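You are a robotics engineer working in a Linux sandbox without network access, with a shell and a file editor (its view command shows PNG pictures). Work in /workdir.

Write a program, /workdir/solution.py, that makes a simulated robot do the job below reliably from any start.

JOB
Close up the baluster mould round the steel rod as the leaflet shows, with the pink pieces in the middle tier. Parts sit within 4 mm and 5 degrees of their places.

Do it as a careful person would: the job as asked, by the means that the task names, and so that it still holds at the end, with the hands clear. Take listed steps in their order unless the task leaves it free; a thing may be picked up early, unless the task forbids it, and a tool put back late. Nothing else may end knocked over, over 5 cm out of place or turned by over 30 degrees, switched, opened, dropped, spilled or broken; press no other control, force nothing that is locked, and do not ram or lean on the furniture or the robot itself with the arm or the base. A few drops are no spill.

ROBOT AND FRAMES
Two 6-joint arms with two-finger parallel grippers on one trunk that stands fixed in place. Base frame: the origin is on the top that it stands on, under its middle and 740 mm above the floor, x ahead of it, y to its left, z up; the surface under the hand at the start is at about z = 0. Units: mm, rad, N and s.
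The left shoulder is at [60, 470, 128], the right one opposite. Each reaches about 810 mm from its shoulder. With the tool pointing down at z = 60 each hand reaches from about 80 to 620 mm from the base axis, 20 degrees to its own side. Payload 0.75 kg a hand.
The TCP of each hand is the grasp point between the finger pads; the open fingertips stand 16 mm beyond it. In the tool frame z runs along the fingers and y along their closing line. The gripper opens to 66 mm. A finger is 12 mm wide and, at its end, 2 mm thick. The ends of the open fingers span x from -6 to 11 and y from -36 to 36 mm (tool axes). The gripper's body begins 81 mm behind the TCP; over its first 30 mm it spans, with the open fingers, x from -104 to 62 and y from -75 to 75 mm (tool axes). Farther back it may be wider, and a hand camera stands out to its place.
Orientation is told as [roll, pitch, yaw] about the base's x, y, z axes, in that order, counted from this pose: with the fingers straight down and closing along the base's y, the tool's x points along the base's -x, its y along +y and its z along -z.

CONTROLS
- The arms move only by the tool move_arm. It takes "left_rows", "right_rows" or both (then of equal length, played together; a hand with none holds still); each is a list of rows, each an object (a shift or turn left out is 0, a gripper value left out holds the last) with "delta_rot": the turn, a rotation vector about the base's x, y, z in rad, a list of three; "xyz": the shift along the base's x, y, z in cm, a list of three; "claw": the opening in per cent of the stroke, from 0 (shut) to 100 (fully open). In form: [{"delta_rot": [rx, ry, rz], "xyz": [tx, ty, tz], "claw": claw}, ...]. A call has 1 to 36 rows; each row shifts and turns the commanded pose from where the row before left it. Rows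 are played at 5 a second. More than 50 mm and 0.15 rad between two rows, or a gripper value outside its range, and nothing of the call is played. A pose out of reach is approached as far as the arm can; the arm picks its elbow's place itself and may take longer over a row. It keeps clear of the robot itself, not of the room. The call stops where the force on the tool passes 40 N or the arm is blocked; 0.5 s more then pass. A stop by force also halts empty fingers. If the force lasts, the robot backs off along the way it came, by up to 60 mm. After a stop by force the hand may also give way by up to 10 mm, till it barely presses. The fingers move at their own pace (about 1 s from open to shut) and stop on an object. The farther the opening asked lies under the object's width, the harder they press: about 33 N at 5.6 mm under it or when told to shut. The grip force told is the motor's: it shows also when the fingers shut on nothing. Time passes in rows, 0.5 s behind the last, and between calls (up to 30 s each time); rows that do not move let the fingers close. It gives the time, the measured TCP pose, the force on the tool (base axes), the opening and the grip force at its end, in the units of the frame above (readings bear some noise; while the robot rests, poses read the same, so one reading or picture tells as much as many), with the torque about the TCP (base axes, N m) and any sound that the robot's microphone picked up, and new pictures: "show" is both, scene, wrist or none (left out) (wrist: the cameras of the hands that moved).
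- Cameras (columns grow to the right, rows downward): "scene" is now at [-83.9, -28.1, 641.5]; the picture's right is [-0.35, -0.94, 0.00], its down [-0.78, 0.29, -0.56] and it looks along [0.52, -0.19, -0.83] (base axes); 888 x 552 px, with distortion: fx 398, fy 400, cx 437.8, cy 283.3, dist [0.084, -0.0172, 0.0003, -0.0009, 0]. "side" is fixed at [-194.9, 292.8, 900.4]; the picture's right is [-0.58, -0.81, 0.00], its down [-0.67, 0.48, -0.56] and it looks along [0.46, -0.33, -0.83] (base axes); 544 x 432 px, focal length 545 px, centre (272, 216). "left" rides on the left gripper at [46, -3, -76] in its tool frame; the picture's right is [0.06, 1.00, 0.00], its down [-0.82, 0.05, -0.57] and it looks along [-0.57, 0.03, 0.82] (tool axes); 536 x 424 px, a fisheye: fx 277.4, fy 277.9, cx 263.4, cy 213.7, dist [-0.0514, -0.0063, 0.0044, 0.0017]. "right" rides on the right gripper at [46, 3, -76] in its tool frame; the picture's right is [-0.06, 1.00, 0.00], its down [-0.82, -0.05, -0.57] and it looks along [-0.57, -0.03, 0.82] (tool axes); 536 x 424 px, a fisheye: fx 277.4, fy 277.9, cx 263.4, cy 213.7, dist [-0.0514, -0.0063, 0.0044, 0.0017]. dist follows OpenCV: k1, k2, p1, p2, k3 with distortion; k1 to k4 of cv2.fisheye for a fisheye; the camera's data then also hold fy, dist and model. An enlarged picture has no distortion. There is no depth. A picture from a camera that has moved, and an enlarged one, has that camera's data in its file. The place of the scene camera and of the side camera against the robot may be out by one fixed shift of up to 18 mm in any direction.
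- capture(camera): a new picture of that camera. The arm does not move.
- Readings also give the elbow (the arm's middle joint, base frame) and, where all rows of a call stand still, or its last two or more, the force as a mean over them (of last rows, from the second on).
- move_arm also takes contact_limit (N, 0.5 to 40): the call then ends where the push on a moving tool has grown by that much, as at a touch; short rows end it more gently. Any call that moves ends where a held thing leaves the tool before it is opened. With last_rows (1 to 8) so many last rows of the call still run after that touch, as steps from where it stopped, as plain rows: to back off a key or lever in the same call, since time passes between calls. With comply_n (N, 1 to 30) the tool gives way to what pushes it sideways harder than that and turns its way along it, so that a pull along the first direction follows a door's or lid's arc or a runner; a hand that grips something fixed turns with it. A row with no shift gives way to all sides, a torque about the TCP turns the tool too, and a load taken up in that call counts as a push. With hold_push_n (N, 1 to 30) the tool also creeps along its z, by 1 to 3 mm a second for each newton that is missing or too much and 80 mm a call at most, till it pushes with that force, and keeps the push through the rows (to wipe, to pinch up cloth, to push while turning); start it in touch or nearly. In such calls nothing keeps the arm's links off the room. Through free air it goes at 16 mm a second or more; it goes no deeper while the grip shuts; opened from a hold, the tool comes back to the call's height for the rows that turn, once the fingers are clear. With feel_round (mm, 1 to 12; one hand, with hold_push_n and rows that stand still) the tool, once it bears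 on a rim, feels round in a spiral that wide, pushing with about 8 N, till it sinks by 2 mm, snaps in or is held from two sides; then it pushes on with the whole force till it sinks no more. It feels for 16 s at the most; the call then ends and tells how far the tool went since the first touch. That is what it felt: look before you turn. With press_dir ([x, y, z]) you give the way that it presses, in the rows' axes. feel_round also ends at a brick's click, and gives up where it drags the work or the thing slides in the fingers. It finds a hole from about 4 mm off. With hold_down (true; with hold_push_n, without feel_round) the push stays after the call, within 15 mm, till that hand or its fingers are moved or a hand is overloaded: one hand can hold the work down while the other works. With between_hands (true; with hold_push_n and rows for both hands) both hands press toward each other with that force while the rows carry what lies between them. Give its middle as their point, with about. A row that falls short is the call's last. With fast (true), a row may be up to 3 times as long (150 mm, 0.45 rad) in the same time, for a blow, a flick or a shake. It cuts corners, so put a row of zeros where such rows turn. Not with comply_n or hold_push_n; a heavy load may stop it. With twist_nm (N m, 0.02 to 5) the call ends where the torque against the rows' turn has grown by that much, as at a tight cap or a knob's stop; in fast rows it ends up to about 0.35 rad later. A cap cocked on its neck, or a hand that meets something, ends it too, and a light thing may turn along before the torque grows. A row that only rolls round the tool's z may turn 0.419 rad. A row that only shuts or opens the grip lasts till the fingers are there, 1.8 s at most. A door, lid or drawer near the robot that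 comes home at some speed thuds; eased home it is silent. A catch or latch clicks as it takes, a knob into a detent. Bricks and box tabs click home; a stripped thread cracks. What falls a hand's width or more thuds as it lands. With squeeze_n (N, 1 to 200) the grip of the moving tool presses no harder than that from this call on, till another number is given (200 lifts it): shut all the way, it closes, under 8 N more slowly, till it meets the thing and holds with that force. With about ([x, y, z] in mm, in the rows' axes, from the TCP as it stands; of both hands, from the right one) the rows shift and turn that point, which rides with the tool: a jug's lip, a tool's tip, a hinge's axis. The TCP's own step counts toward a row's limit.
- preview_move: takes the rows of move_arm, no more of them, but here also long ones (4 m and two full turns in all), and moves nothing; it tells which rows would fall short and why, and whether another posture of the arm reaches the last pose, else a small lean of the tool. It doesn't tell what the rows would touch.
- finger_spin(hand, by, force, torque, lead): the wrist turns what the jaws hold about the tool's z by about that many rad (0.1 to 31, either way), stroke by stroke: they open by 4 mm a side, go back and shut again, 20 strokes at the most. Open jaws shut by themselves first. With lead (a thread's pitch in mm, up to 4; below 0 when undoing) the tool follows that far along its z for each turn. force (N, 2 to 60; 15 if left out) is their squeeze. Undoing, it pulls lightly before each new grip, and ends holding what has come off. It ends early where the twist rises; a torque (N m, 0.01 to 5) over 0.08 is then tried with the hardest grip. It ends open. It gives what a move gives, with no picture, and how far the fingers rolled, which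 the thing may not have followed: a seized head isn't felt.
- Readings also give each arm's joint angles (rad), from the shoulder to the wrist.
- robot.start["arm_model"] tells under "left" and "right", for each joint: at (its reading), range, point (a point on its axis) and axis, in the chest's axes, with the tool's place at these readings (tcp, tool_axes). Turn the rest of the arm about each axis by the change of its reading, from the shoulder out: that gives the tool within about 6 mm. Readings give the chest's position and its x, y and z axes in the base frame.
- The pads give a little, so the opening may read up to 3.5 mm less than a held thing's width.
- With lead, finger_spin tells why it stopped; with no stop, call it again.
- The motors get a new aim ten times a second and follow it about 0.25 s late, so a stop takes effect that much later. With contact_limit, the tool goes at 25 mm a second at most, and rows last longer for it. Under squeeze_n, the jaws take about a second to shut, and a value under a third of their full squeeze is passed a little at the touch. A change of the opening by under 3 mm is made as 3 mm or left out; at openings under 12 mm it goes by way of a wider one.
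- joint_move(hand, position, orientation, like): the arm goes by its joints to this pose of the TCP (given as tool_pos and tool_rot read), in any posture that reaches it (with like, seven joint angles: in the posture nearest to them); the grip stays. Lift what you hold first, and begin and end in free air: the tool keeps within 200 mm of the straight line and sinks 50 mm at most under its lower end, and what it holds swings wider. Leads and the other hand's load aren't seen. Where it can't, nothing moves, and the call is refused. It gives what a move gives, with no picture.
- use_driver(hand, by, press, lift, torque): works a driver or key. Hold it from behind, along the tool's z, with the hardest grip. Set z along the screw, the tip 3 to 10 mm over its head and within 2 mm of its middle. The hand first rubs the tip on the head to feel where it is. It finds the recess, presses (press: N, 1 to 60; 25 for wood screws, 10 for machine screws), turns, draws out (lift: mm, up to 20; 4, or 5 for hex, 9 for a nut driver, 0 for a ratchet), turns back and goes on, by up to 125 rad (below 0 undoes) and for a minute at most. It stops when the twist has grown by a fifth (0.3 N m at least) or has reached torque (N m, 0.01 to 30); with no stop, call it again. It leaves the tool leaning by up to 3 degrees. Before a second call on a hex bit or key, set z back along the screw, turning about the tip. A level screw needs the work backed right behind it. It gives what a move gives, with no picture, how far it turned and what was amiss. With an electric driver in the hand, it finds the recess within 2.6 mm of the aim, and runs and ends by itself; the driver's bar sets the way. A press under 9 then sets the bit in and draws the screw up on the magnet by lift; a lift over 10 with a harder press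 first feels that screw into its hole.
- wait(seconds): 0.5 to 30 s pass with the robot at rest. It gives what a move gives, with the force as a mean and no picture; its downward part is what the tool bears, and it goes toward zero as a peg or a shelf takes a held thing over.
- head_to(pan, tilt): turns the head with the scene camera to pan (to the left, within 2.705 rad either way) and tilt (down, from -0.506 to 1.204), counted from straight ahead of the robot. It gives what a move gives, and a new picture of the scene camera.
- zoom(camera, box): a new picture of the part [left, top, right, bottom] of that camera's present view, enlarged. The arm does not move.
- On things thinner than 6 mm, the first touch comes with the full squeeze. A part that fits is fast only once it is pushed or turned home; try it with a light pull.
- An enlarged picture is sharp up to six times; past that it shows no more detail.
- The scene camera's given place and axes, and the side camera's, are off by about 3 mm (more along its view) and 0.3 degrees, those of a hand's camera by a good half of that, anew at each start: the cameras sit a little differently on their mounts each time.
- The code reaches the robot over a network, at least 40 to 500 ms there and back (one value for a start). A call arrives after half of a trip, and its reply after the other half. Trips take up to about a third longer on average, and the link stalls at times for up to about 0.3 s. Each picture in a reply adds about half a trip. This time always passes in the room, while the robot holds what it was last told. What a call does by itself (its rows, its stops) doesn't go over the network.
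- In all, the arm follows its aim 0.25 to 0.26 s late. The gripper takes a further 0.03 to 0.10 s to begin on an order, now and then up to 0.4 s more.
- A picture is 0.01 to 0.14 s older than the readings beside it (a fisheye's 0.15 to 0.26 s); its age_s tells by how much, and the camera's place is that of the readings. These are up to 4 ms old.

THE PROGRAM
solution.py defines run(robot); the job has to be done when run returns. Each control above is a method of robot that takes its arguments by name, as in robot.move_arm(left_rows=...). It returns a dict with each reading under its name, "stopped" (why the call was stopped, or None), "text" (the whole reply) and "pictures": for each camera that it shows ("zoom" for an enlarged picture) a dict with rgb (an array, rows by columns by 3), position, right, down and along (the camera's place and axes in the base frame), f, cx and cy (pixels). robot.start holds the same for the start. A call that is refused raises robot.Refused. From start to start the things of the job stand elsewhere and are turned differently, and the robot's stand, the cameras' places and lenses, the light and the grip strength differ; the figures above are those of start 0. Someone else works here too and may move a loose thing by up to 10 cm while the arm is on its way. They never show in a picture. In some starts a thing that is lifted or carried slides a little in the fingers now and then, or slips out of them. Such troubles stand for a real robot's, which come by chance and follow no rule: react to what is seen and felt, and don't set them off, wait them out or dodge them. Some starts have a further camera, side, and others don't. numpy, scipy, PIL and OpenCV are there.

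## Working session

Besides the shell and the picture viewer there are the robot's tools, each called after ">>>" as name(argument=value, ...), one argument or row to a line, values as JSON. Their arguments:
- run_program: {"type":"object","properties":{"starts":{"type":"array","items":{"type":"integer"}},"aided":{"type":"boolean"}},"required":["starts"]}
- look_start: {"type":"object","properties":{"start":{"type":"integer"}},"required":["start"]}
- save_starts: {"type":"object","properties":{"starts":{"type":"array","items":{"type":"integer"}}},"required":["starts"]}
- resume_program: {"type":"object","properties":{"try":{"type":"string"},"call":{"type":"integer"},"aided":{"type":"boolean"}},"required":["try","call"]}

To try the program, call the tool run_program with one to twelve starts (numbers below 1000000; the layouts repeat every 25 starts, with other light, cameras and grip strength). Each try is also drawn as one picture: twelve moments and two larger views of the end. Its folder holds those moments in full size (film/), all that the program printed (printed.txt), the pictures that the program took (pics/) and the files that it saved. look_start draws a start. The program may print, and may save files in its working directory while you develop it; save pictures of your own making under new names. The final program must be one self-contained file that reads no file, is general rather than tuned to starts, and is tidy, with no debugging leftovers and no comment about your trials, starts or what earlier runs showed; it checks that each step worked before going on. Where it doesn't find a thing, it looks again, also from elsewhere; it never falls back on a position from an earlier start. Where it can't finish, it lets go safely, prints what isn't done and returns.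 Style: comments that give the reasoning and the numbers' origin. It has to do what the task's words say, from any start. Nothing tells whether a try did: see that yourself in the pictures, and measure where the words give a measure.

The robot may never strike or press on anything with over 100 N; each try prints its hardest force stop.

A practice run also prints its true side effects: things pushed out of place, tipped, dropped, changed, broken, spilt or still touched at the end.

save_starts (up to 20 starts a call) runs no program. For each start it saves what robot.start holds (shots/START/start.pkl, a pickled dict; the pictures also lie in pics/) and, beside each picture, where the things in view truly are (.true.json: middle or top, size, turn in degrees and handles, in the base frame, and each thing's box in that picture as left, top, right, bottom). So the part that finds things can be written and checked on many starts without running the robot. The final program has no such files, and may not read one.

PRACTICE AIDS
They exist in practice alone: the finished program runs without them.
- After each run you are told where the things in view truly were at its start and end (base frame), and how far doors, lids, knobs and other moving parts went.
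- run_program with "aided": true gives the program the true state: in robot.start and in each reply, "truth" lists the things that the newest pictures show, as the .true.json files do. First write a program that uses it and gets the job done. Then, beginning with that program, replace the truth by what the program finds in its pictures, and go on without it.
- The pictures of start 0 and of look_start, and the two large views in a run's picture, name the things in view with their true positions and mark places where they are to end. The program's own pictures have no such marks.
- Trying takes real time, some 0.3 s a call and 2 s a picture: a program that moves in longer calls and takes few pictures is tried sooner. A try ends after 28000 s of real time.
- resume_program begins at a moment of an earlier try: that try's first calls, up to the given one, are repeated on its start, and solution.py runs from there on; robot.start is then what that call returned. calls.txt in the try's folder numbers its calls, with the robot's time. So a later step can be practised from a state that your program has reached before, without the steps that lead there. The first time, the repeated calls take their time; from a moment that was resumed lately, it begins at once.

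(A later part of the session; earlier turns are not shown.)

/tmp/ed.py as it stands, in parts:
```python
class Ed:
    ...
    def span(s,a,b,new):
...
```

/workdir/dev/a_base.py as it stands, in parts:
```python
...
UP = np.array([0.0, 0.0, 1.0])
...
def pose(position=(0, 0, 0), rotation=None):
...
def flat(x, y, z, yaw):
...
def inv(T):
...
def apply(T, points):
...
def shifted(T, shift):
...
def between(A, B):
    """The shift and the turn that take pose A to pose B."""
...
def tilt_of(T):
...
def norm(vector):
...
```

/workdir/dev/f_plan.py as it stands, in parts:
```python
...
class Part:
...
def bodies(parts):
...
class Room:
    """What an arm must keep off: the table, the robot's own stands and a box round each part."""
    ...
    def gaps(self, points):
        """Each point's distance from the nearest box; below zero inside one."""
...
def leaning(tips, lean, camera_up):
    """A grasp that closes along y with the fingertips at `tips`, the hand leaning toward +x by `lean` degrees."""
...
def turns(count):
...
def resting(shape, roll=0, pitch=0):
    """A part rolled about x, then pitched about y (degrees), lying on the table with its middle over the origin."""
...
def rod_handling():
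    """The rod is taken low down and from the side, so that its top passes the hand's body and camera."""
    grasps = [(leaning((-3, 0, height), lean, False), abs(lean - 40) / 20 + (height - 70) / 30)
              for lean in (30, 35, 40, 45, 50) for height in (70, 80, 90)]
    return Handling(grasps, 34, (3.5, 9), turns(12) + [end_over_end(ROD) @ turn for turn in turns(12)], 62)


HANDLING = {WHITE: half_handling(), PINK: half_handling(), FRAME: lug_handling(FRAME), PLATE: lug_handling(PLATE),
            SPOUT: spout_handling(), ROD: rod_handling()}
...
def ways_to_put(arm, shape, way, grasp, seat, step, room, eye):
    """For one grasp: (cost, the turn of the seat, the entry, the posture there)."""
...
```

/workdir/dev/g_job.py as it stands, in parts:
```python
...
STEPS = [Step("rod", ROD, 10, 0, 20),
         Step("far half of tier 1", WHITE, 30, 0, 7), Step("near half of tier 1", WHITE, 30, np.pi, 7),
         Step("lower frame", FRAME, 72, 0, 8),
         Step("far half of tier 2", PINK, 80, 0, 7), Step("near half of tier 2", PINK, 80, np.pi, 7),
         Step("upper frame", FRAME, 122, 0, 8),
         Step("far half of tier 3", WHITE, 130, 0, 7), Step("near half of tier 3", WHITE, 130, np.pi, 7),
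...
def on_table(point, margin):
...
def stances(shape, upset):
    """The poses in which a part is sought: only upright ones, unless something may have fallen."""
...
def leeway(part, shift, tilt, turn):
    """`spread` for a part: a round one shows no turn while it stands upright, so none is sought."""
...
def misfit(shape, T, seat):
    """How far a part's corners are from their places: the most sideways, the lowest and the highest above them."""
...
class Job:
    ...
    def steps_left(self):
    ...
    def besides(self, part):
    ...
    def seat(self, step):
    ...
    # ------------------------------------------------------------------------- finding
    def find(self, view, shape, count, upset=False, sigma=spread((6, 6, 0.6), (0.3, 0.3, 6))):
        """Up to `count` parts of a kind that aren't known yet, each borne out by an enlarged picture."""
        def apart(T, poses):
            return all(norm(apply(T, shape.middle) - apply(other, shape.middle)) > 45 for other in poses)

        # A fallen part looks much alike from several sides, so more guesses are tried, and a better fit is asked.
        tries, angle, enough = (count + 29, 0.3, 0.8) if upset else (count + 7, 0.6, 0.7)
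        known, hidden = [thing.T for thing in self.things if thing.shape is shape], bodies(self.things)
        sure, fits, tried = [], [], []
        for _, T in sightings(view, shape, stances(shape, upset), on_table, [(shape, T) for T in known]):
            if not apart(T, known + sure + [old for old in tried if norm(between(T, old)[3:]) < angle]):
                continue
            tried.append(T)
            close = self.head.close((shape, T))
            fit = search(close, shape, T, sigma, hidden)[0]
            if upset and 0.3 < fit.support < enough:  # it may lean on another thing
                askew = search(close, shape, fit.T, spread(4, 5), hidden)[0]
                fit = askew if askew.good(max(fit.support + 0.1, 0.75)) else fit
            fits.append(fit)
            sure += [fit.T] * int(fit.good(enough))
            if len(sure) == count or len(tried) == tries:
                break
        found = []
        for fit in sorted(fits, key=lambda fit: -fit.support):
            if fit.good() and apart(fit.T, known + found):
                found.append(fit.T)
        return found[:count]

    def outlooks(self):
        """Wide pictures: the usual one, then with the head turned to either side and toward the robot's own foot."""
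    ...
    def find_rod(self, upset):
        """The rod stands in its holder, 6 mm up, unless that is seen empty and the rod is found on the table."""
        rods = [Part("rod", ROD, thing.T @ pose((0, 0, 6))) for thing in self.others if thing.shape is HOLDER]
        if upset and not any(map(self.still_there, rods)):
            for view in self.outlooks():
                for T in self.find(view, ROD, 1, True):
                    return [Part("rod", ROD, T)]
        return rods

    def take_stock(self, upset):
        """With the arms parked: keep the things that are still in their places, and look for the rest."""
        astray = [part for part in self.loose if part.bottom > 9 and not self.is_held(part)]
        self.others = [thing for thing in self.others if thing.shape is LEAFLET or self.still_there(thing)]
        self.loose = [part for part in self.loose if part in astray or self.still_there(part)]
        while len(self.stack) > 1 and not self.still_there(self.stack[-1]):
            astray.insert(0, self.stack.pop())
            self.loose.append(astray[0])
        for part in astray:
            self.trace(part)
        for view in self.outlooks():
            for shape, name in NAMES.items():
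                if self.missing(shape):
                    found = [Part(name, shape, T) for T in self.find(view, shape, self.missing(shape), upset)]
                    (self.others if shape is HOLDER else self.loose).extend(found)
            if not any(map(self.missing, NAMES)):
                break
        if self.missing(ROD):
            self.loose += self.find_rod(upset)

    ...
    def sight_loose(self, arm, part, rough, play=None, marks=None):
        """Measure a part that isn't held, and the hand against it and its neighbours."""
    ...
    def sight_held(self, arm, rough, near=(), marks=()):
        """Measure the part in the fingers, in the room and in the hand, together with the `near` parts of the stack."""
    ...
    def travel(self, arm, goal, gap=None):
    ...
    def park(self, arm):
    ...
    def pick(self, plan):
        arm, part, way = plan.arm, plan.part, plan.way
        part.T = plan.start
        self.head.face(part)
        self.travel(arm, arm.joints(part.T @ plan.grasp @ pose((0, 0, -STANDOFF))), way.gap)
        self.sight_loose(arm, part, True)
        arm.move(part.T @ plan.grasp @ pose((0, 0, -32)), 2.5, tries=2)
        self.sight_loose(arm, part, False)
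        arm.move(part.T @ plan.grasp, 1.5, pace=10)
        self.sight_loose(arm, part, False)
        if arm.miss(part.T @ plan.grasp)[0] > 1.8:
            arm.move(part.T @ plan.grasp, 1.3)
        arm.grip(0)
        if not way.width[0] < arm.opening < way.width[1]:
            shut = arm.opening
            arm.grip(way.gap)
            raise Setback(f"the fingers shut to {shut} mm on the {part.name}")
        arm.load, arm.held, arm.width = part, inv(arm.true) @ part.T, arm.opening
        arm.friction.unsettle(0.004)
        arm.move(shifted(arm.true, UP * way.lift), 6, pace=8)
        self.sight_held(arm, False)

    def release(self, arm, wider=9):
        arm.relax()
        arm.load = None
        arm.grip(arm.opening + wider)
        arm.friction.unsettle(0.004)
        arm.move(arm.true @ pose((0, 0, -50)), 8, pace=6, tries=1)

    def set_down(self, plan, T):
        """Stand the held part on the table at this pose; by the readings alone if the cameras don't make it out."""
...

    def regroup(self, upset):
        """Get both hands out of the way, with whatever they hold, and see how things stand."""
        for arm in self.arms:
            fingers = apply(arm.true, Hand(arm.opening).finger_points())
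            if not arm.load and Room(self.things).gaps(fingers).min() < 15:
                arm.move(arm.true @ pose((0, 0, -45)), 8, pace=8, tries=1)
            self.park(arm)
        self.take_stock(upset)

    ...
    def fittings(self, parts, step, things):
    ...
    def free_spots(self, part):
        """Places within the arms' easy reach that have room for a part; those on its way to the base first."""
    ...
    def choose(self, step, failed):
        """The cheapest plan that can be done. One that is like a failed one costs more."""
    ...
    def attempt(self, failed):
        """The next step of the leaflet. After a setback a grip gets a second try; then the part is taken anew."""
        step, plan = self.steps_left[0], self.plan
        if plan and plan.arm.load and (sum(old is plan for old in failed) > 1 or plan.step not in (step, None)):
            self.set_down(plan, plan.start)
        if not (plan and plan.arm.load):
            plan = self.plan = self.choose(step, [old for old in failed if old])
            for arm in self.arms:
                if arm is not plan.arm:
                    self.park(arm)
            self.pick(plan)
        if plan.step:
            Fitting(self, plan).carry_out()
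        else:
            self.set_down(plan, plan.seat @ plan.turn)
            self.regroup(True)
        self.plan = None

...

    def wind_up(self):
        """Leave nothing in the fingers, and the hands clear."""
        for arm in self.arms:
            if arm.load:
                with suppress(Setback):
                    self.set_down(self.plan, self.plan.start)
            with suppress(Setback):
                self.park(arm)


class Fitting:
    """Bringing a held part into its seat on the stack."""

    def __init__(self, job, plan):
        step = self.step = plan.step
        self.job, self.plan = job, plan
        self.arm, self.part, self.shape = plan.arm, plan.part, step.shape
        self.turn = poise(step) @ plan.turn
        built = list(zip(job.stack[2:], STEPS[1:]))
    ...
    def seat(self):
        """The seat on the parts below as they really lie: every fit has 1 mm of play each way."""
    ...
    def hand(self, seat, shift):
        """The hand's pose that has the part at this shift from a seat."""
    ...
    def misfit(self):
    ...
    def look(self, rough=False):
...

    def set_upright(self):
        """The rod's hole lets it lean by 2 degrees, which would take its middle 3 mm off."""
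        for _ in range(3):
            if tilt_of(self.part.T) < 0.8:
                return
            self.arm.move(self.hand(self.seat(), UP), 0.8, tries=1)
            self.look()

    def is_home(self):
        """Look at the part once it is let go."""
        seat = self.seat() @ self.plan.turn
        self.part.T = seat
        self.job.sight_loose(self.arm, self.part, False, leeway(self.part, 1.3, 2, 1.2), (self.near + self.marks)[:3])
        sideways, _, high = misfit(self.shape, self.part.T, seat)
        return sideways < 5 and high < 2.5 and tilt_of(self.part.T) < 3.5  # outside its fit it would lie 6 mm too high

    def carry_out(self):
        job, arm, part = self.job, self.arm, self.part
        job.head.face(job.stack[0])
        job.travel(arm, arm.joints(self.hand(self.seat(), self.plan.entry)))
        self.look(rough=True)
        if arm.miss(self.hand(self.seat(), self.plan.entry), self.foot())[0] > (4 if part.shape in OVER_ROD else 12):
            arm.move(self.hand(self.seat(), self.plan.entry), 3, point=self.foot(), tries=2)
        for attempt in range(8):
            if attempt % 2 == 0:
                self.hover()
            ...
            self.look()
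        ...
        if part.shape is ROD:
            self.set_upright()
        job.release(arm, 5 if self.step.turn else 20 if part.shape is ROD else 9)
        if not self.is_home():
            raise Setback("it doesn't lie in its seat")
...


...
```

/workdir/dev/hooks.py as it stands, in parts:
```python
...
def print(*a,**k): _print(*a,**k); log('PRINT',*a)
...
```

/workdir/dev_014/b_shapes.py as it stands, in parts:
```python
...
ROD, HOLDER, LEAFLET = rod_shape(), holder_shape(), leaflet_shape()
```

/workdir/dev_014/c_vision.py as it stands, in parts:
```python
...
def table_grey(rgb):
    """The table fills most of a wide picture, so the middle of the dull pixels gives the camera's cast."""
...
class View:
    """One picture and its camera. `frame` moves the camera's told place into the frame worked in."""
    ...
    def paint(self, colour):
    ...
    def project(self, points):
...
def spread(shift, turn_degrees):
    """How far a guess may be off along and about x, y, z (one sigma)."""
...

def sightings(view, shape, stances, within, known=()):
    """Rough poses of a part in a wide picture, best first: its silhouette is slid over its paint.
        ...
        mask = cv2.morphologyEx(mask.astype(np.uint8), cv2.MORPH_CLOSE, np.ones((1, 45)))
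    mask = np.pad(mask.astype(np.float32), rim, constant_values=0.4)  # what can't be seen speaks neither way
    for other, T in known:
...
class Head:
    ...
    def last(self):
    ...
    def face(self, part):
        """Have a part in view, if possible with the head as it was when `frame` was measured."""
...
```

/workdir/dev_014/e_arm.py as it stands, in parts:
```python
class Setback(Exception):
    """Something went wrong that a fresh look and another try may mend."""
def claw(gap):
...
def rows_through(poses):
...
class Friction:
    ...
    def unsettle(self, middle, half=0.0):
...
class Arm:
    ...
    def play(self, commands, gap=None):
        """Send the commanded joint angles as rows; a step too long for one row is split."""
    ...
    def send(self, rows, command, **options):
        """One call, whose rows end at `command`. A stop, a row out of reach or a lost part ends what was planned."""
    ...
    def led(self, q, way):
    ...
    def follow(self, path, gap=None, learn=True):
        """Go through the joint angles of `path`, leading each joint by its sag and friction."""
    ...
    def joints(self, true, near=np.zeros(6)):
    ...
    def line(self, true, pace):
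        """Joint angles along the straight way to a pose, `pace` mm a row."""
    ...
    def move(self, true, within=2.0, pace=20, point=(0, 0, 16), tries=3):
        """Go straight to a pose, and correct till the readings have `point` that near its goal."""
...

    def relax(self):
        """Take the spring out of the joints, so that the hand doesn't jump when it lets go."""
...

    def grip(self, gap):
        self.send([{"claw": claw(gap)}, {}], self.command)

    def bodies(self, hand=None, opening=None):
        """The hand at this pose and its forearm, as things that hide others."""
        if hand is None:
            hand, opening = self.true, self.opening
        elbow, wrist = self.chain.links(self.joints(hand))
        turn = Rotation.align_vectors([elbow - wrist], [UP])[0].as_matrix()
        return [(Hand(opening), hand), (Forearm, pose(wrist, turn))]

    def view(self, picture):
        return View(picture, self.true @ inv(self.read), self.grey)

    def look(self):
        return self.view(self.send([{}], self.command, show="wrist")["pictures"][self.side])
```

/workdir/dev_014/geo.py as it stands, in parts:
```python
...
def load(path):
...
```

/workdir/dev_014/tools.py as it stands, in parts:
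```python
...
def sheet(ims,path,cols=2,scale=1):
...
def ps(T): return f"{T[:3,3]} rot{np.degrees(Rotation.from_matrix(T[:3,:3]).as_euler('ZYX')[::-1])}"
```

```bash
cd /workdir; cat > /tmp/e2.py <<'EOF'
exec(open('/workdir/dev/ed.txt').read())
e=Ed('e_arm.py')
e.span('''    def relax(self):''','''    def bodies(self''','''    def grip(self, gap):
        self.send([{"claw": claw(gap)}, {}], self.command)

    def take(self, part, way):
        """Shut the fingers on a part. The opening tells whether they have it as planned."""
        self.grip(0)
        shut = self.opening
        if not way.width[0] < shut < way.width[1]:
            self.grip(way.gap)
            raise Setback(f"the fingers shut to {shut} mm on the {part.name}")
        self.load, self.held, self.width = part, inv(self.true) @ part.T, shut
        self.friction.unsettle(0.004)

    def let_go(self, wider=9):
        """First the spring is taken out of the joints, so that the hand doesn't jump."""
        self.play([self.led(self.q, 0)] * 2)
        self.load = None
        self.grip(self.opening + wider)
        self.friction.unsettle(0.004)

    def draw_back(self):
        self.move(self.true @ pose((0, 0, -50)), 8, pace=6, tries=1)

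''')
e=Ed('g_job.py')
e.span('''        arm.grip(0)
        if not way.width[0]''','''        arm.move(shifted(arm.true, UP * way.lift)''','''        arm.take(part, way)
''')
e.span('''    def release(self, arm''','''    def regroup(''','''    def set_down(self, arm, T):
        """Stand the held part on the table at this pose; by the readings alone if the cameras don't make it out."""
        self.travel(arm, arm.joints(shifted(T, UP * HANDLING[arm.load.shape].lift) @ inv(arm.held)))
        self.head.face(arm.load)
        with suppress(Setback):  # a stop means that it has touched down early
            for height in (8, -3):  # in the end the soft arm presses it down lightly
                with suppress(Setback):
                    self.sight_held(arm, height > 0)
                if arm.load:
                    arm.follow(arm.line(shifted(T, UP * height) @ inv(arm.held), 10 if height > 0 else 3), learn=height > 0)
        if arm.load:
            arm.let_go()
            arm.draw_back()

    def put_away(self, plan):
        """Put a held part back, or on a free spot. The rod is laid flat, which is safer than to seek its holder's hole."""
        arm, part = plan.arm, plan.part
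        room = Room(self.besides(part))
        spots = [pose(spot) @ heading @ plan.way.rest for spot in self.free_spots(part) for heading in turns(8)]
        for place in [plan.start] * (part.shape is not ROD) + spots:
            for _, turn, _, _ in ways_to_put(arm, part.shape, plan.way, inv(arm.held), place, None, room, self.head.last.eye):
                return self.set_down(arm, place @ turn)
        self.set_down(arm, plan.start)

''')
e.rep('''                arm.move(arm.true @ pose((0, 0, -45)), 8, pace=8, tries=1)
''','''                arm.draw_back()
''')
e.rep('''            self.set_down(plan, plan.start)
        if not (plan''','''            self.put_away(plan)
            self.regroup(True)
        if not (plan''')
e.rep("self.set_down(plan, plan.seat @ plan.turn)","self.set_down(plan.arm, plan.seat @ plan.turn)")
e.span('''    def wind_up(self):''','''class Fitting''','''    def wind_up(self):
        """Leave nothing in the fingers, and the hands clear."""
        for arm in self.arms:
            if arm.load:
                with suppress(Setback):
                    self.put_away(self.plan)
            with suppress(Setback):
                if arm.load:
                    arm.sink()
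                    arm.let_go()
                    arm.draw_back()
                self.park(arm)


''')
e.span('''    def set_upright(self):''','''    def is_home(self)''','''    def look_after(self):
        self.job.sight_loose(self.arm, self.part, False, leeway(self.part, 1.3, 2, 1.2), (self.near + self.marks)[:3])

    def stand_rod(self):
        """The hole lets the rod lean by 3 degrees, which takes its middle 4 mm off: let go of it till it stays upright."""
        arm = self.arm
        for _ in range(4):
            if not arm.load:
                arm.take(self.part, self.plan.way)
                self.look()
            for _ in range(3):
                if tilt_of(self.part.T) > 0.8:
                    arm.move(self.hand(self.seat(), UP * max(self.misfit()[1], 1)), 0.8, tries=1)
                    self.look()
            arm.let_go(20)
            self.part.T[2, 3] = self.step.height
            self.look_after()
            if tilt_of(self.part.T) < 1.2:
                return

''')
e.rep('''        self.job.sight_loose(self.arm, self.part, False, leeway(self.part, 1.3, 2, 1.2), (self.near + self.marks)[:3])
        sideways''','''        self.look_after()
        sideways''')
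e.rep('''            self.set_upright()
        job.release(arm, 5 if self.step.turn else 20 if part.shape is ROD else 9)
''','''            self.stand_rod()
        else:
            arm.let_go(5 if self.step.turn else 9)
        arm.draw_back()
''')
e=Ed('f_plan.py')
e.rep('''for turn in turns(12)], 62)''','''for turn in turns(12)], 62,
                    resting(ROD, 0, 90))''')
e=Ed('e_arm.py')
e.rep('''    def draw_back(self):''','''    def sink(self):
        """Straight down till the load touches something: the last resort before letting go."""
        with suppress(Setback):
            drop = -self.load.bottom - 10
            path = [shifted(self.command, UP * z) for z in np.linspace(0, drop, 31)]
            self.send(rows_through(path), path[-1], contact_limit=12)

    def draw_back(self):''')
EOF
python3 /tmp/e2.py; grep -n "set_down\|release\|relax" dev/[a-z]_*.py dev/hooks.py dev/t1.py dev/t2.py
```

```text
dev/g_job.py:318:    def set_down(self, arm, T):
dev/g_job.py:339:                return self.set_down(arm, place @ turn)
dev/g_job.py:340:        self.set_down(arm, plan.start)
dev/g_job.py:429:            self.set_down(plan.arm, plan.seat @ plan.turn)
dev/t1.py:11:                job.plan=plan; job.pick(plan); job.set_down(plan,plan.seat@plan.turn); job.plan=None
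dev/t1.py:27:                    job.plan=plan; job.pick(plan); job.set_down(plan,pose(job.free_spots(plan.part)[0])@flat(0,0,0,yaw_of(plan.seat@plan.turn))); job.park(plan.arm); job.plan=None; print('OK',step.name); return
```

```bash
cd /workdir; sed -i 's/job.set_down(plan,/job.set_down(plan.arm,/' dev/t1.py; cat > /tmp/v1.py <<'EOF'
exec(open('/workdir/dev/tools.py').read())
ims=[]
for p in ('runs/016_start1/pics/070_scene','runs/016_start6/pics/069_scene'):
    c=load('/workdir/'+p); v=View(c,grey=table_grey(c['rgb']))
    val=v.hsv[...,2]; u=np.uint8((val*80).clip(0,255)); med=cv2.medianBlur(u,11).astype(float)/80
    r=abs(val-med)/np.maximum(med,.5)
    m=(r>0.08)&(v.hsv[...,1]<0.3)
    ims+= [c['rgb'],np.uint8(np.dstack([m]*3)*255)]
sheet(ims,'/workdir/v/t.jpg',2)
EOF
python3 /tmp/v1.py
```

```text
(no output)
```

View /workdir/v/t.jpg

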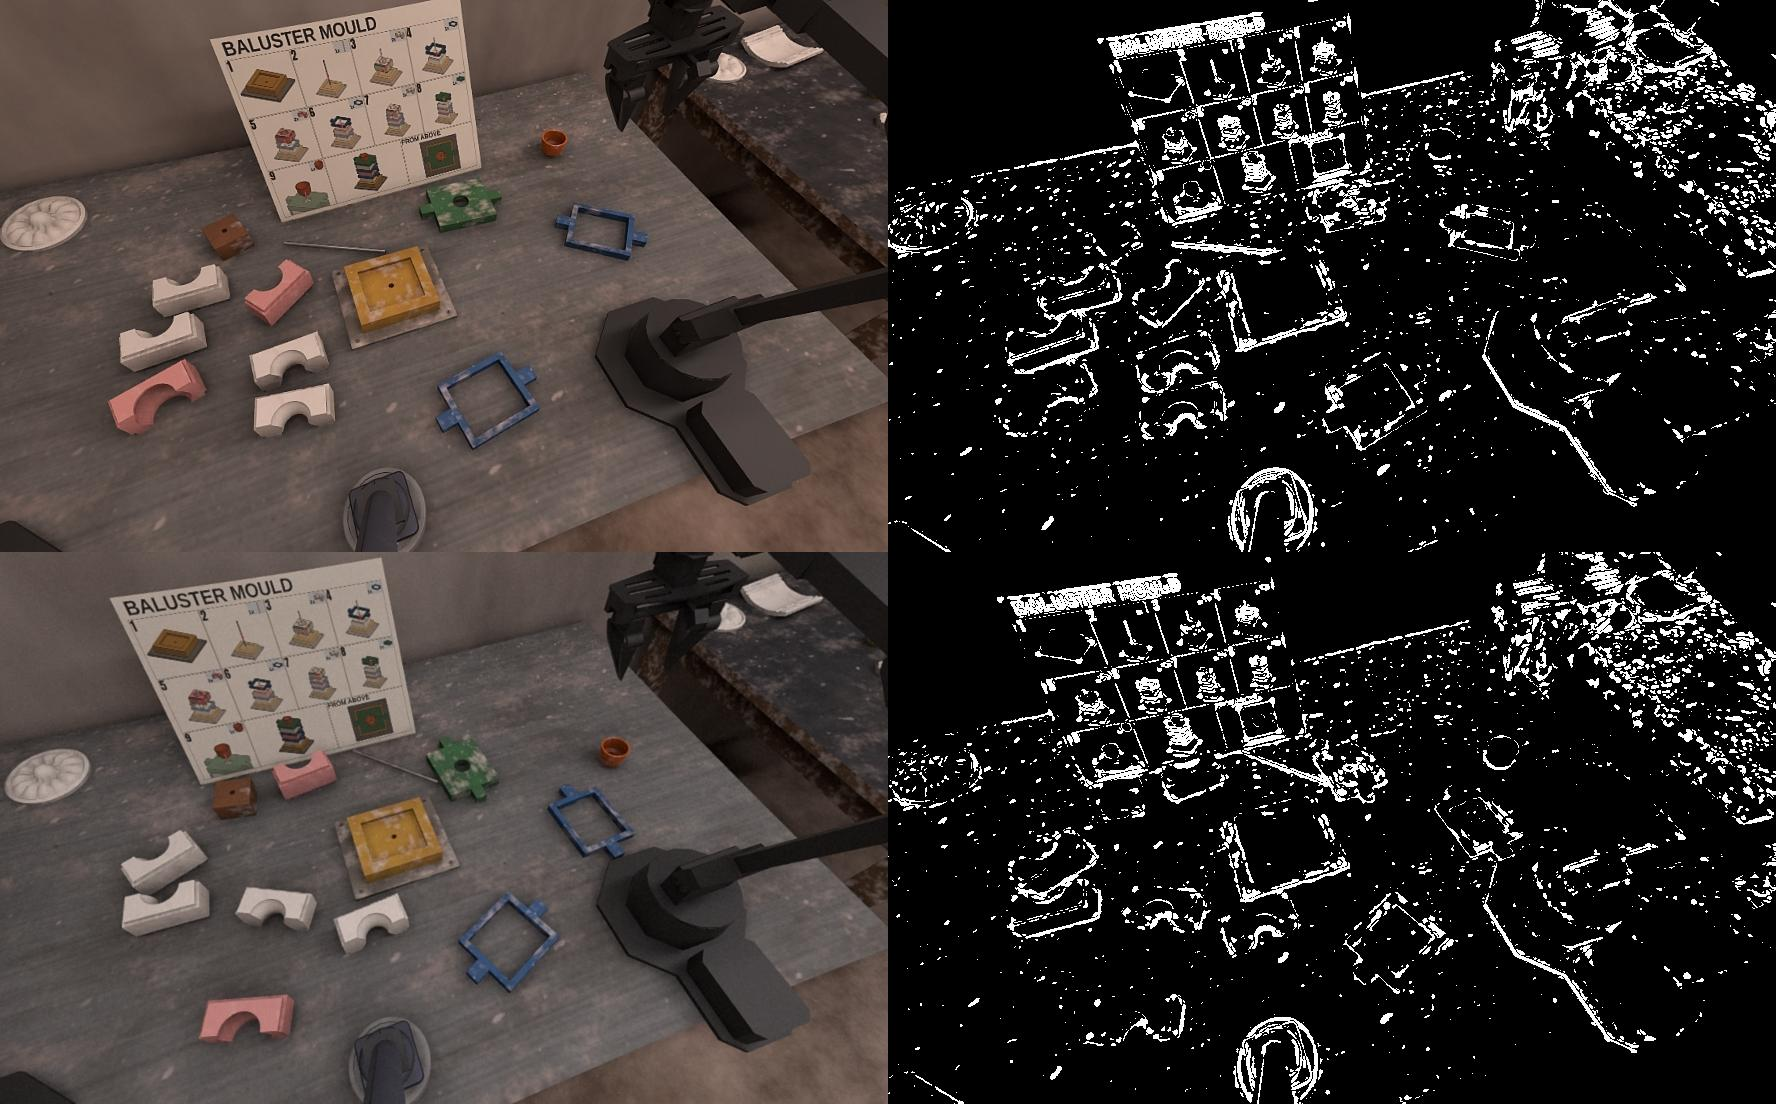

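```bash
cd /workdir; cat > /tmp/e3.py <<'EOF'
exec(open('/workdir/dev/ed.txt').read())
e=Ed('c_vision.py')
e.span('''def sightings(''','''    mask = np.pad(mask''','''def patches(view, colour):
    """Where a wide picture may show a thing of this paint."""
    value = view.hsv[..., 2]
    if colour == "white":  # in an arm's shadow white is no brighter than the lit table, so compare it nearby
        return (view.hsv[..., 1] < 0.13) & (value > 1.35 / 80 * cv2.medianBlur(np.uint8(value * 80), 81).clip(55))
    if colour == "steel":  # as grey as the table, the rod shows only as a streak of gleam and shade, 4 pixels wide
        return view.paint(colour) & (abs(value * 80 / cv2.medianBlur(np.uint8(value * 80), 11).clip(40) - 1) > 0.08)
    if colour == "paper":  # fill in the drawings
        return cv2.morphologyEx(view.paint(colour).astype(np.uint8), cv2.MORPH_CLOSE, np.ones((1, 45)))
    return view.paint(colour)


def sightings(view, shape, stances, within, known=()):
    """Rough poses of a part in a wide picture, best first: its silhouette is slid over its paint.

    `stances` are the poses tried, all round the origin; `within` tells which places on the table count.
    What the `known` bodies cover is left out.
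    """
    rim = 300
    mask = patches(view, shape.colour)
''')
EOF
python3 /tmp/e3.py
cat > /tmp/v2.py <<'EOF'
exec(open('/workdir/dev/tools.py').read()); exec(open('/workdir/dev/replay.txt').read())
ims=[]
for run,cp,p in (('016_start1',329,'070_scene'),('016_start6',111,'069_scene')):
    job,_=state(run,cp)
    c=load(f'/workdir/runs/{run}/pics/'+p); v=View(c,job.head.frame,job.head.grey)
    things=[t for t in job.things if t.shape is not ROD]
    t0=time.time(); S=sightings(v,ROD,stances(ROD,True),on_table,bodies(things)); print(run,len(S),time.time()-t0)
    room=Room(things); tried=[]; im=c['rgb'].copy()
    for s,T in S:
        if any(norm(apply(T,ROD.middle)-apply(o,ROD.middle))<45 and norm(between(T,o)[3:])<0.3 for o in tried): continue
        tried.append(T); g=room.gaps(apply(T,ROD.filling))
        print(f'  {s:.2f}',apply(T,ROD.middle),np.degrees(np.arctan2(T[1,2],T[0,2])).round(),'in',(g<0).mean().round(2))
        a,b=v.project(apply(T,[(0,0,0),(0,0,190)])).round().astype(int); cv2.line(im,tuple(a),tuple(b),(0,255,0),1); cv2.putText(im,str(len(tried)),tuple(a),0,.5,(255,255,0))
        if len(tried)>9: break
    ims.append(im)
sheet(ims,'/workdir/v/t.jpg',2)
EOF
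python3 /tmp/v2.py
```

```text
Traceback (most recent call last):
  File "/tmp/v2.py", line 5, in <module>
    c=load(f'/workdir/runs/{run}/pics/'+p); v=View(c,job.head.frame,job.head.grey)
  File "<string>", line 6, in load
FileNotFoundError: [Errno 2] No such file or directory: '/workdir/runs/<function run at 0x7f2ddce89760>/pics/070_scene.json'
```

View /workdir/v/t.jpg

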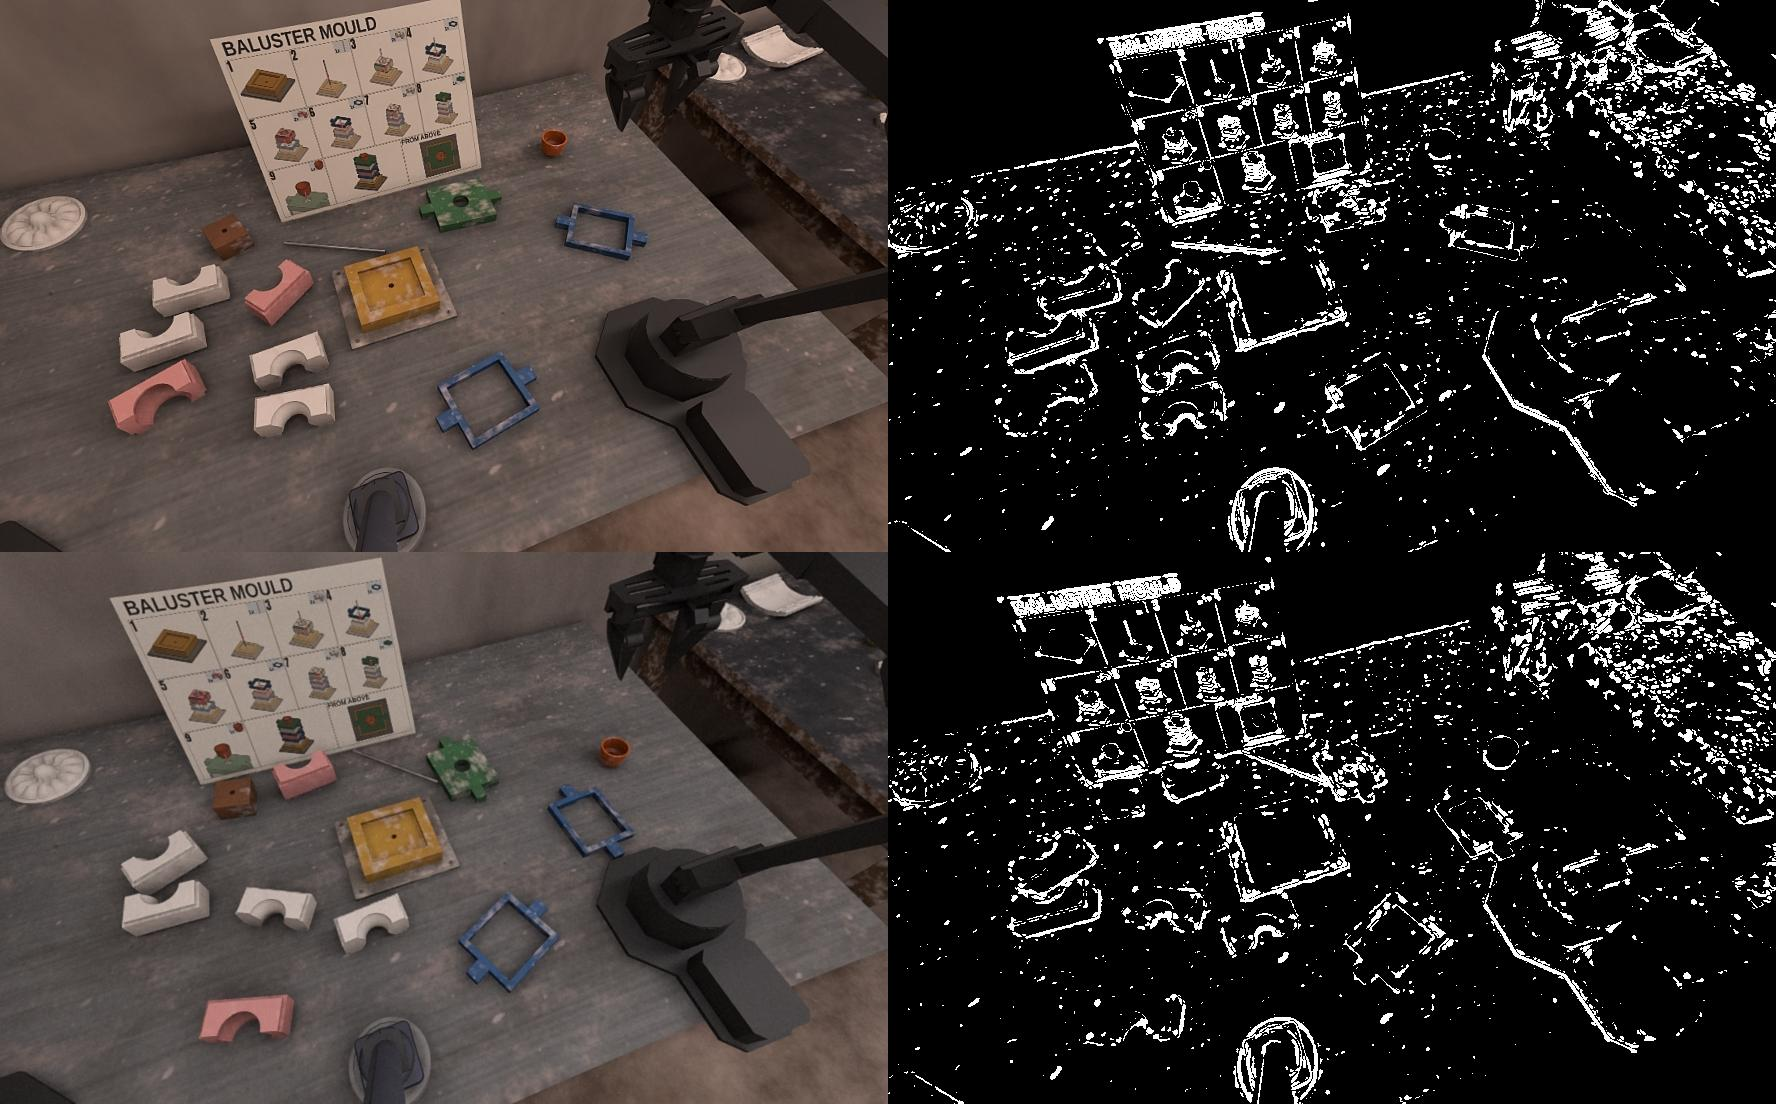

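```bash
cd /workdir; sed -i "s/for run,cp,p in/for rn,cp,p in/; s/state(run,cp)/state(rn,cp)/; s/{run}/{rn}/; s/print(run,/print(rn,/" /tmp/v2.py; python3 /tmp/v2.py
```

```text
016_start1 40 0.7361340522766113
  0.61 [454.6 -25.5   4. ] 66.0 in 0.0
  0.50 [246.9 -91.2   4. ] 90.0 in 0.71
  0.40 [ 549.8 -200.3    4. ] 90.0 in 0.0
  0.38 [247.3 -17.7   4. ] 90.0 in 0.66
  0.37 [426.8 -95.9   4. ] 72.0 in 0.09
  0.35 [357.6  69.4   4. ] 129.0 in 0.09
  0.34 [324.4 -21.7   4. ] 3.0 in 0.84
  0.31 [388.7  31.6   4. ] 129.0 in 0.1
  0.30 [324.4  -4.6   4. ] 177.0 in 0.22
016_start6 44 0.6862688064575195
  0.57 [ 489.3 -137.9    4. ] 45.0 in 0.0
  0.49 [ 554.1 -123.5    4. ] 90.0 in 0.0
  0.46 [554.8   0.4   4. ] 87.0 in 0.0
  0.43 [235.4 -89.8   4. ] 87.0 in 0.47
  0.42 [471.1  59.6   4. ] 99.0 in 0.0
  0.41 [ 452.6 -179.6    4. ] 51.0 in 0.29
  0.36 [555.6 -61.9   4. ] 93.0 in 0.0
  0.35 [285.  239.5   4. ] 90.0 in 0.11
  0.34 [535.1 -95.5   4. ] 39.0 in 0.25
  0.33 [555.2  56.4   4. ] 84.0 in 0.0
```

```bash
cd /workdir; sed -i "s/on_table,bodies(things))/lambda p,m: on_table(p,m) and Room(things).gaps(p[None])[0]>10-m)/; s/'in',(g<0).mean().round(2)/'gap',room.gaps(apply(T,ROD.middle)[None]).round()/" /tmp/v2.py; python3 /tmp/v2.py
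cat > /tmp/p1.py <<'EOF'
exec(open('/workdir/dev/tools.py').read()); exec(open('/workdir/dev/replay.txt').read())
def desc(p):
    G=p.start@p.grasp; lean=np.degrees(np.arccos(-G[2,2])); up=G[2,0]>0
    return f"{'' if p.step else 'SH'}{p.arm.side[0]}{lean:.0f}{'u' if up else 'd'} rel{np.degrees(np.arccos(-p.grasp[2,2])):.0f} h{apply(p.grasp,(0,0,16))[2]:.0f}:{p.cost:.1f}"
for rn,cp,xy,h in (('016_start1',329,(455,-25),66),('016_start6',111,(489,-140),45)):
    job,_=state(rn,cp)
    for a in job.arms: a.can_follow=lambda p:True
    job.loose=[t for t in job.loose if t.shape is not ROD]+[Part('rod',ROD,flat(*xy,0,np.radians(h))@resting(ROD,0,90))]
    t0=time.time(); P=sorted(job.fittings(job.loose[-1:],STEPS[0],job.things),key=first); print(rn,time.time()-t0,[desc(p) for p in P[:6]])
    try: print(desc(job.choose(STEPS[0],[])))
    except Setback as e: print(e)
EOF
python3 - <<'EOF'
exec(open('/workdir/dev/ed.txt').read())
e=Ed('f_plan.py')
e.rep('''              for lean in (30, 35, 40, 45, 50) for height in (70, 80, 90)]
''','''              for lean in (30, 35, 40, 45, 50) for height in (70, 80, 90)]
    grasps += [(leaning((-3, 0, height), lean, up), 3 + lean / 30)  # steep enough to take it off the table
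               for lean in (50, 58, 66) for height in (70, 95, 120) for up in (True, False)]
''')
EOF
python3 /tmp/p1.py
```

```text
016_start1 71 1.2080070972442627
  0.62 [454.6 -25.5   4. ] 66.0 gap [49.]
  0.40 [ 693.4 -252.1    4. ] 81.0 gap [32.]
  0.37 [426.8 -95.9   4. ] 72.0 gap [21.]
  0.37 [475.1  18.3   4. ] 60.0 gap [62.]
  0.37 [ 704.1 -322.4    4. ] 93.0 gap [41.]
  0.37 [695.7 -51.2   4. ] 0.0 gap [34.]
  0.36 [ 549.9 -191.8    4. ] 93.0 gap [16.]
  0.36 [705.5 -51.2   4. ] 177.0 gap [43.]
  0.35 [ 700.7 -162.4    4. ] 171.0 gap [38.]
  0.34 [701.9  51.7   4. ] 162.0 gap [39.]
016_start6 59 1.2600891590118408
  0.58 [ 489.3 -137.9    4. ] 45.0 gap [70.]
  0.49 [555.5   2.2   4. ] 90.0 gap [16.]
  0.49 [ 452.2 -173.3    4. ] 42.0 gap [37.]
  0.49 [ 553.5 -108.7    4. ] 90.0 gap [18.]
  0.40 [561.1 111.7   4. ] 87.0 gap [11.]
  0.37 [695.5 -95.9   4. ] 78.0 gap [28.]
  0.37 [558.9 -93.5   4. ] 174.0 gap [13.]
  0.36 [555.6 -45.6   4. ] 93.0 gap [16.]
  0.36 [678.6  43.7   4. ] 36.0 gap [13.]
  0.34 [678.3  14.9   4. ] 15.0 gap [13.]
016_start1 0.4674670696258545 ['r32d rel58 h70:6.2', 'r24d rel66 h95:6.6', 'r32d rel58 h95:6.6', 'r40d rel50 h70:6.6', 'r24d rel66 h120:6.7', 'r24d rel66 h70:6.7']Traceback (most recent call last):
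  File "/tmp/p1.py", line 10, in <module>
    try: print(desc(job.choose(STEPS[0],[])))
                    ~~~~~~~~~~^^^^^^^^^^^^^
  File "<string>", line 25, in <lambda>
  File "<string>", line 69, in _
  File "<string>", line 53, in checkpoint
_pickle.PicklingError: Can't pickle <function <lambda> at 0x7fb1df98e520>: attribute lookup <lambda> on __main__ failed
```

```bash
cd /workdir; sed -i "s/    for a in job.arms: a.can_follow=lambda p:True/    checkpoint=lambda *a:None\n    for a in job.arms: a.can_follow=lambda p:True/" /tmp/p1.py; python3 /tmp/p1.py; cat /tmp/f1.py
```

```text
016_start1 0.51224684715271 ['r32d rel58 h70:6.2', 'r24d rel66 h95:6.6', 'r32d rel58 h95:6.6', 'r40d rel50 h70:6.6', 'r24d rel66 h120:6.7', 'r24d rel66 h70:6.7']
r32d rel58 h70:6.2
016_start6 0.3821725845336914 ['r32d rel58 h70:6.3', 'r24d rel66 h95:6.4', 'r24d rel66 h120:6.5', 'r24d rel66 h70:6.5', 'r32d rel58 h95:6.6', 'r32d rel58 h120:7.0']
r32d rel58 h70:6.3
__name__='x'
exec(open('/workdir/dev/t_plan.txt').read())
rng=np.random.default_rng(int(sys.argv[1]))
for trial in range(int(sys.argv[2])):
    n=int(rng.integers(13)); k=int(rng.choice([0,1,2,4,5,7,8,8,9,10,10])); job=mkjob(n)
    for st in STEPS[:k]:
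        p=[p for p in job.loose if p.shape is st.shape][0]; p.T=job.seat(st); job.seated(p)
    st=STEPS[k]; same=[p for p in job.loose if p.shape is st.shape]; part=same[0]
    lie=LIES[st.shape][int(rng.integers(len(LIES[st.shape])>1,len(LIES[st.shape])))]
    while True:
        c=blend(part.T,job.stack[0].T,rng.random())[:2,3]+rng.normal(size=2)*60
        T=flat(*c,0,rng.random()*6.28)@resting(st.shape,*lie[:2])
        if Room(job.besides(part)).gaps(apply(T,st.shape.points)).min()>2: break
    part.T=T
    for p in same[1:]: job.loose.remove(p); job.others.append(p)
    out=[]; t0=time.time()
    for _ in range(3):
        try: P=job.choose(st,[])
        except Setback as e: out.append('NONE'); break
        out.append(desc(P))
        if P.step: break
        part.T=P.seat if P.way.lands is None else P.seat@inv(P.way.rest)@P.way.lands
        out.append(str(part.middle[:2].round()))
    print(n,st.name,lie[:2],c.round(),f'gap{Room(job.besides(part)).gaps(apply(T,st.shape.points)).min():.0f}',f'{time.time()-t0:.0f}s',*out,flush=True)
```

```bash
cd /workdir; cat > /tmp/e4.py <<'EOF'
exec(open('/workdir/dev/ed.txt').read())
e=Ed('g_job.py')
e.rep("def find(self, view, shape, count, upset=False, sigma=spread((6, 6, 0.6), (0.3, 0.3, 6))):","def find(self, view, shape, count, upset=False, sigma=spread((6, 6, 0.6), (0.3, 0.3, 6)), within=on_table):")
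e.rep("stances(shape, upset), on_table, [","stances(shape, upset), within, [")
e.span('''        rods = [Part("rod"''','''    def take_stock''','''        def in_the_open(point, margin):  # the foot of the base or of the leaflet would pass for a rod
            return on_table(point, margin) and Room(self.things).gaps(point[None])[0] > 20 - margin

        rods = [Part("rod", ROD, thing.T @ pose((0, 0, 6))) for thing in self.others if thing.shape is HOLDER]
        if upset and not any(map(self.still_there, rods)):
            for view in self.outlooks():
                for T in self.find(view, ROD, 1, True, within=in_the_open):
                    return [Part("rod", ROD, T)]
        return rods

''')
EOF
python3 /tmp/e4.py
cat > /tmp/p2.py <<'EOF'
exec(open('/workdir/dev/tools.py').read()); exec(open('/workdir/dev/replay.txt').read())
def desc(p):
    G=p.start@p.grasp; lean=np.degrees(np.arccos(-G[2,2])); up=G[2,0]>0
    return f"{'' if p.step else 'SH'}{p.arm.side[0]}{lean:.0f}{'u' if up else 'd'}:{p.cost:.1f} to {p.seat[:3,3]}"
for rn,cp in (('016_start2',395),('016_start4',431)):
    job,_=state(rn,cp); checkpoint=lambda *a:None
    for a in job.arms: a.can_follow=lambda p:True
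    st=job.steps_left[0]; print(rn,st.name,'base',job.stack[0].T[:3,3],[(t.name,t.T[:2,3]) for t in job.others])
    for p in job.loose: print('  ',p.name,p.middle,ps(p.T))
    t0=time.time()
    try: print(desc(job.choose(st,[])))
    except Setback as e: print(e)
    print(time.time()-t0)
EOF
python3 /tmp/p2.py
```

```text
016_start2 near half of tier 2 base [334.5 -86.7   0. ] [('leaflet', array([ 556.6, -123.4])), ('rod holder', array([509.3, 229.6]))]
   white half [315.4 272.9  24.4] [337.2 274.7  -0.6] r[ 0.1  0.1 95. ]
   frame [ 329.4 -412.1    7.9] [ 329.4 -412.1    0.7] r[-0.1  0.2 36.8]
   top plate [ 491.9 -217.8   10.4] [ 491.9 -217.8    0.6] r[-0.1  0.  83.1]
   spout [ 619.3 -379.4   19. ] [ 619.4 -379.5    0. ] r[-0.1 -0.  -0.6]
   white half [295.3  76.6  22.1] [277.4  93.9   0.1] r[89.8  0.2 45.9]
   pink half [520.3 -71.5  22. ] [528.1 -95.2  44. ] r[-90.2   0.1  18.3]
no arm can take the near half of tier 2
1.2893450260162354
016_start4 near half of tier 2 base [317.3 -11.8   0. ] [('leaflet', array([559.7,  49.1])), ('rod holder', array([478.6, 295.2]))]
   white half [154.1 131.7  24.7] [132.3 132.6  -0.4] r[  0.1  -0.  -92.4]
   frame [ 246.9 -407.8    7.3] [ 246.9 -407.8    0.1] r[-0.   0.1 19. ]
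   top plate [ 464.3 -214.4    9.9] [ 464.3 -214.4    0.1] r[-0.1 -0.  87.3]
   white half [375.8 279.2  21.8] [398.5 289.6  43.8] r[-90.1  -0.1 114.8]
   pink half [463.6 -10.3  21.8] [484.9 -23.4  43.8] r[-90.1   0.1  58.4]
   spout [ 499.9 -104.5   18.8] [ 499.9 -104.5   -0.2] r[ 0.  -0.1 -0.4]
no arm can take the near half of tier 2
1.146726369857788
```

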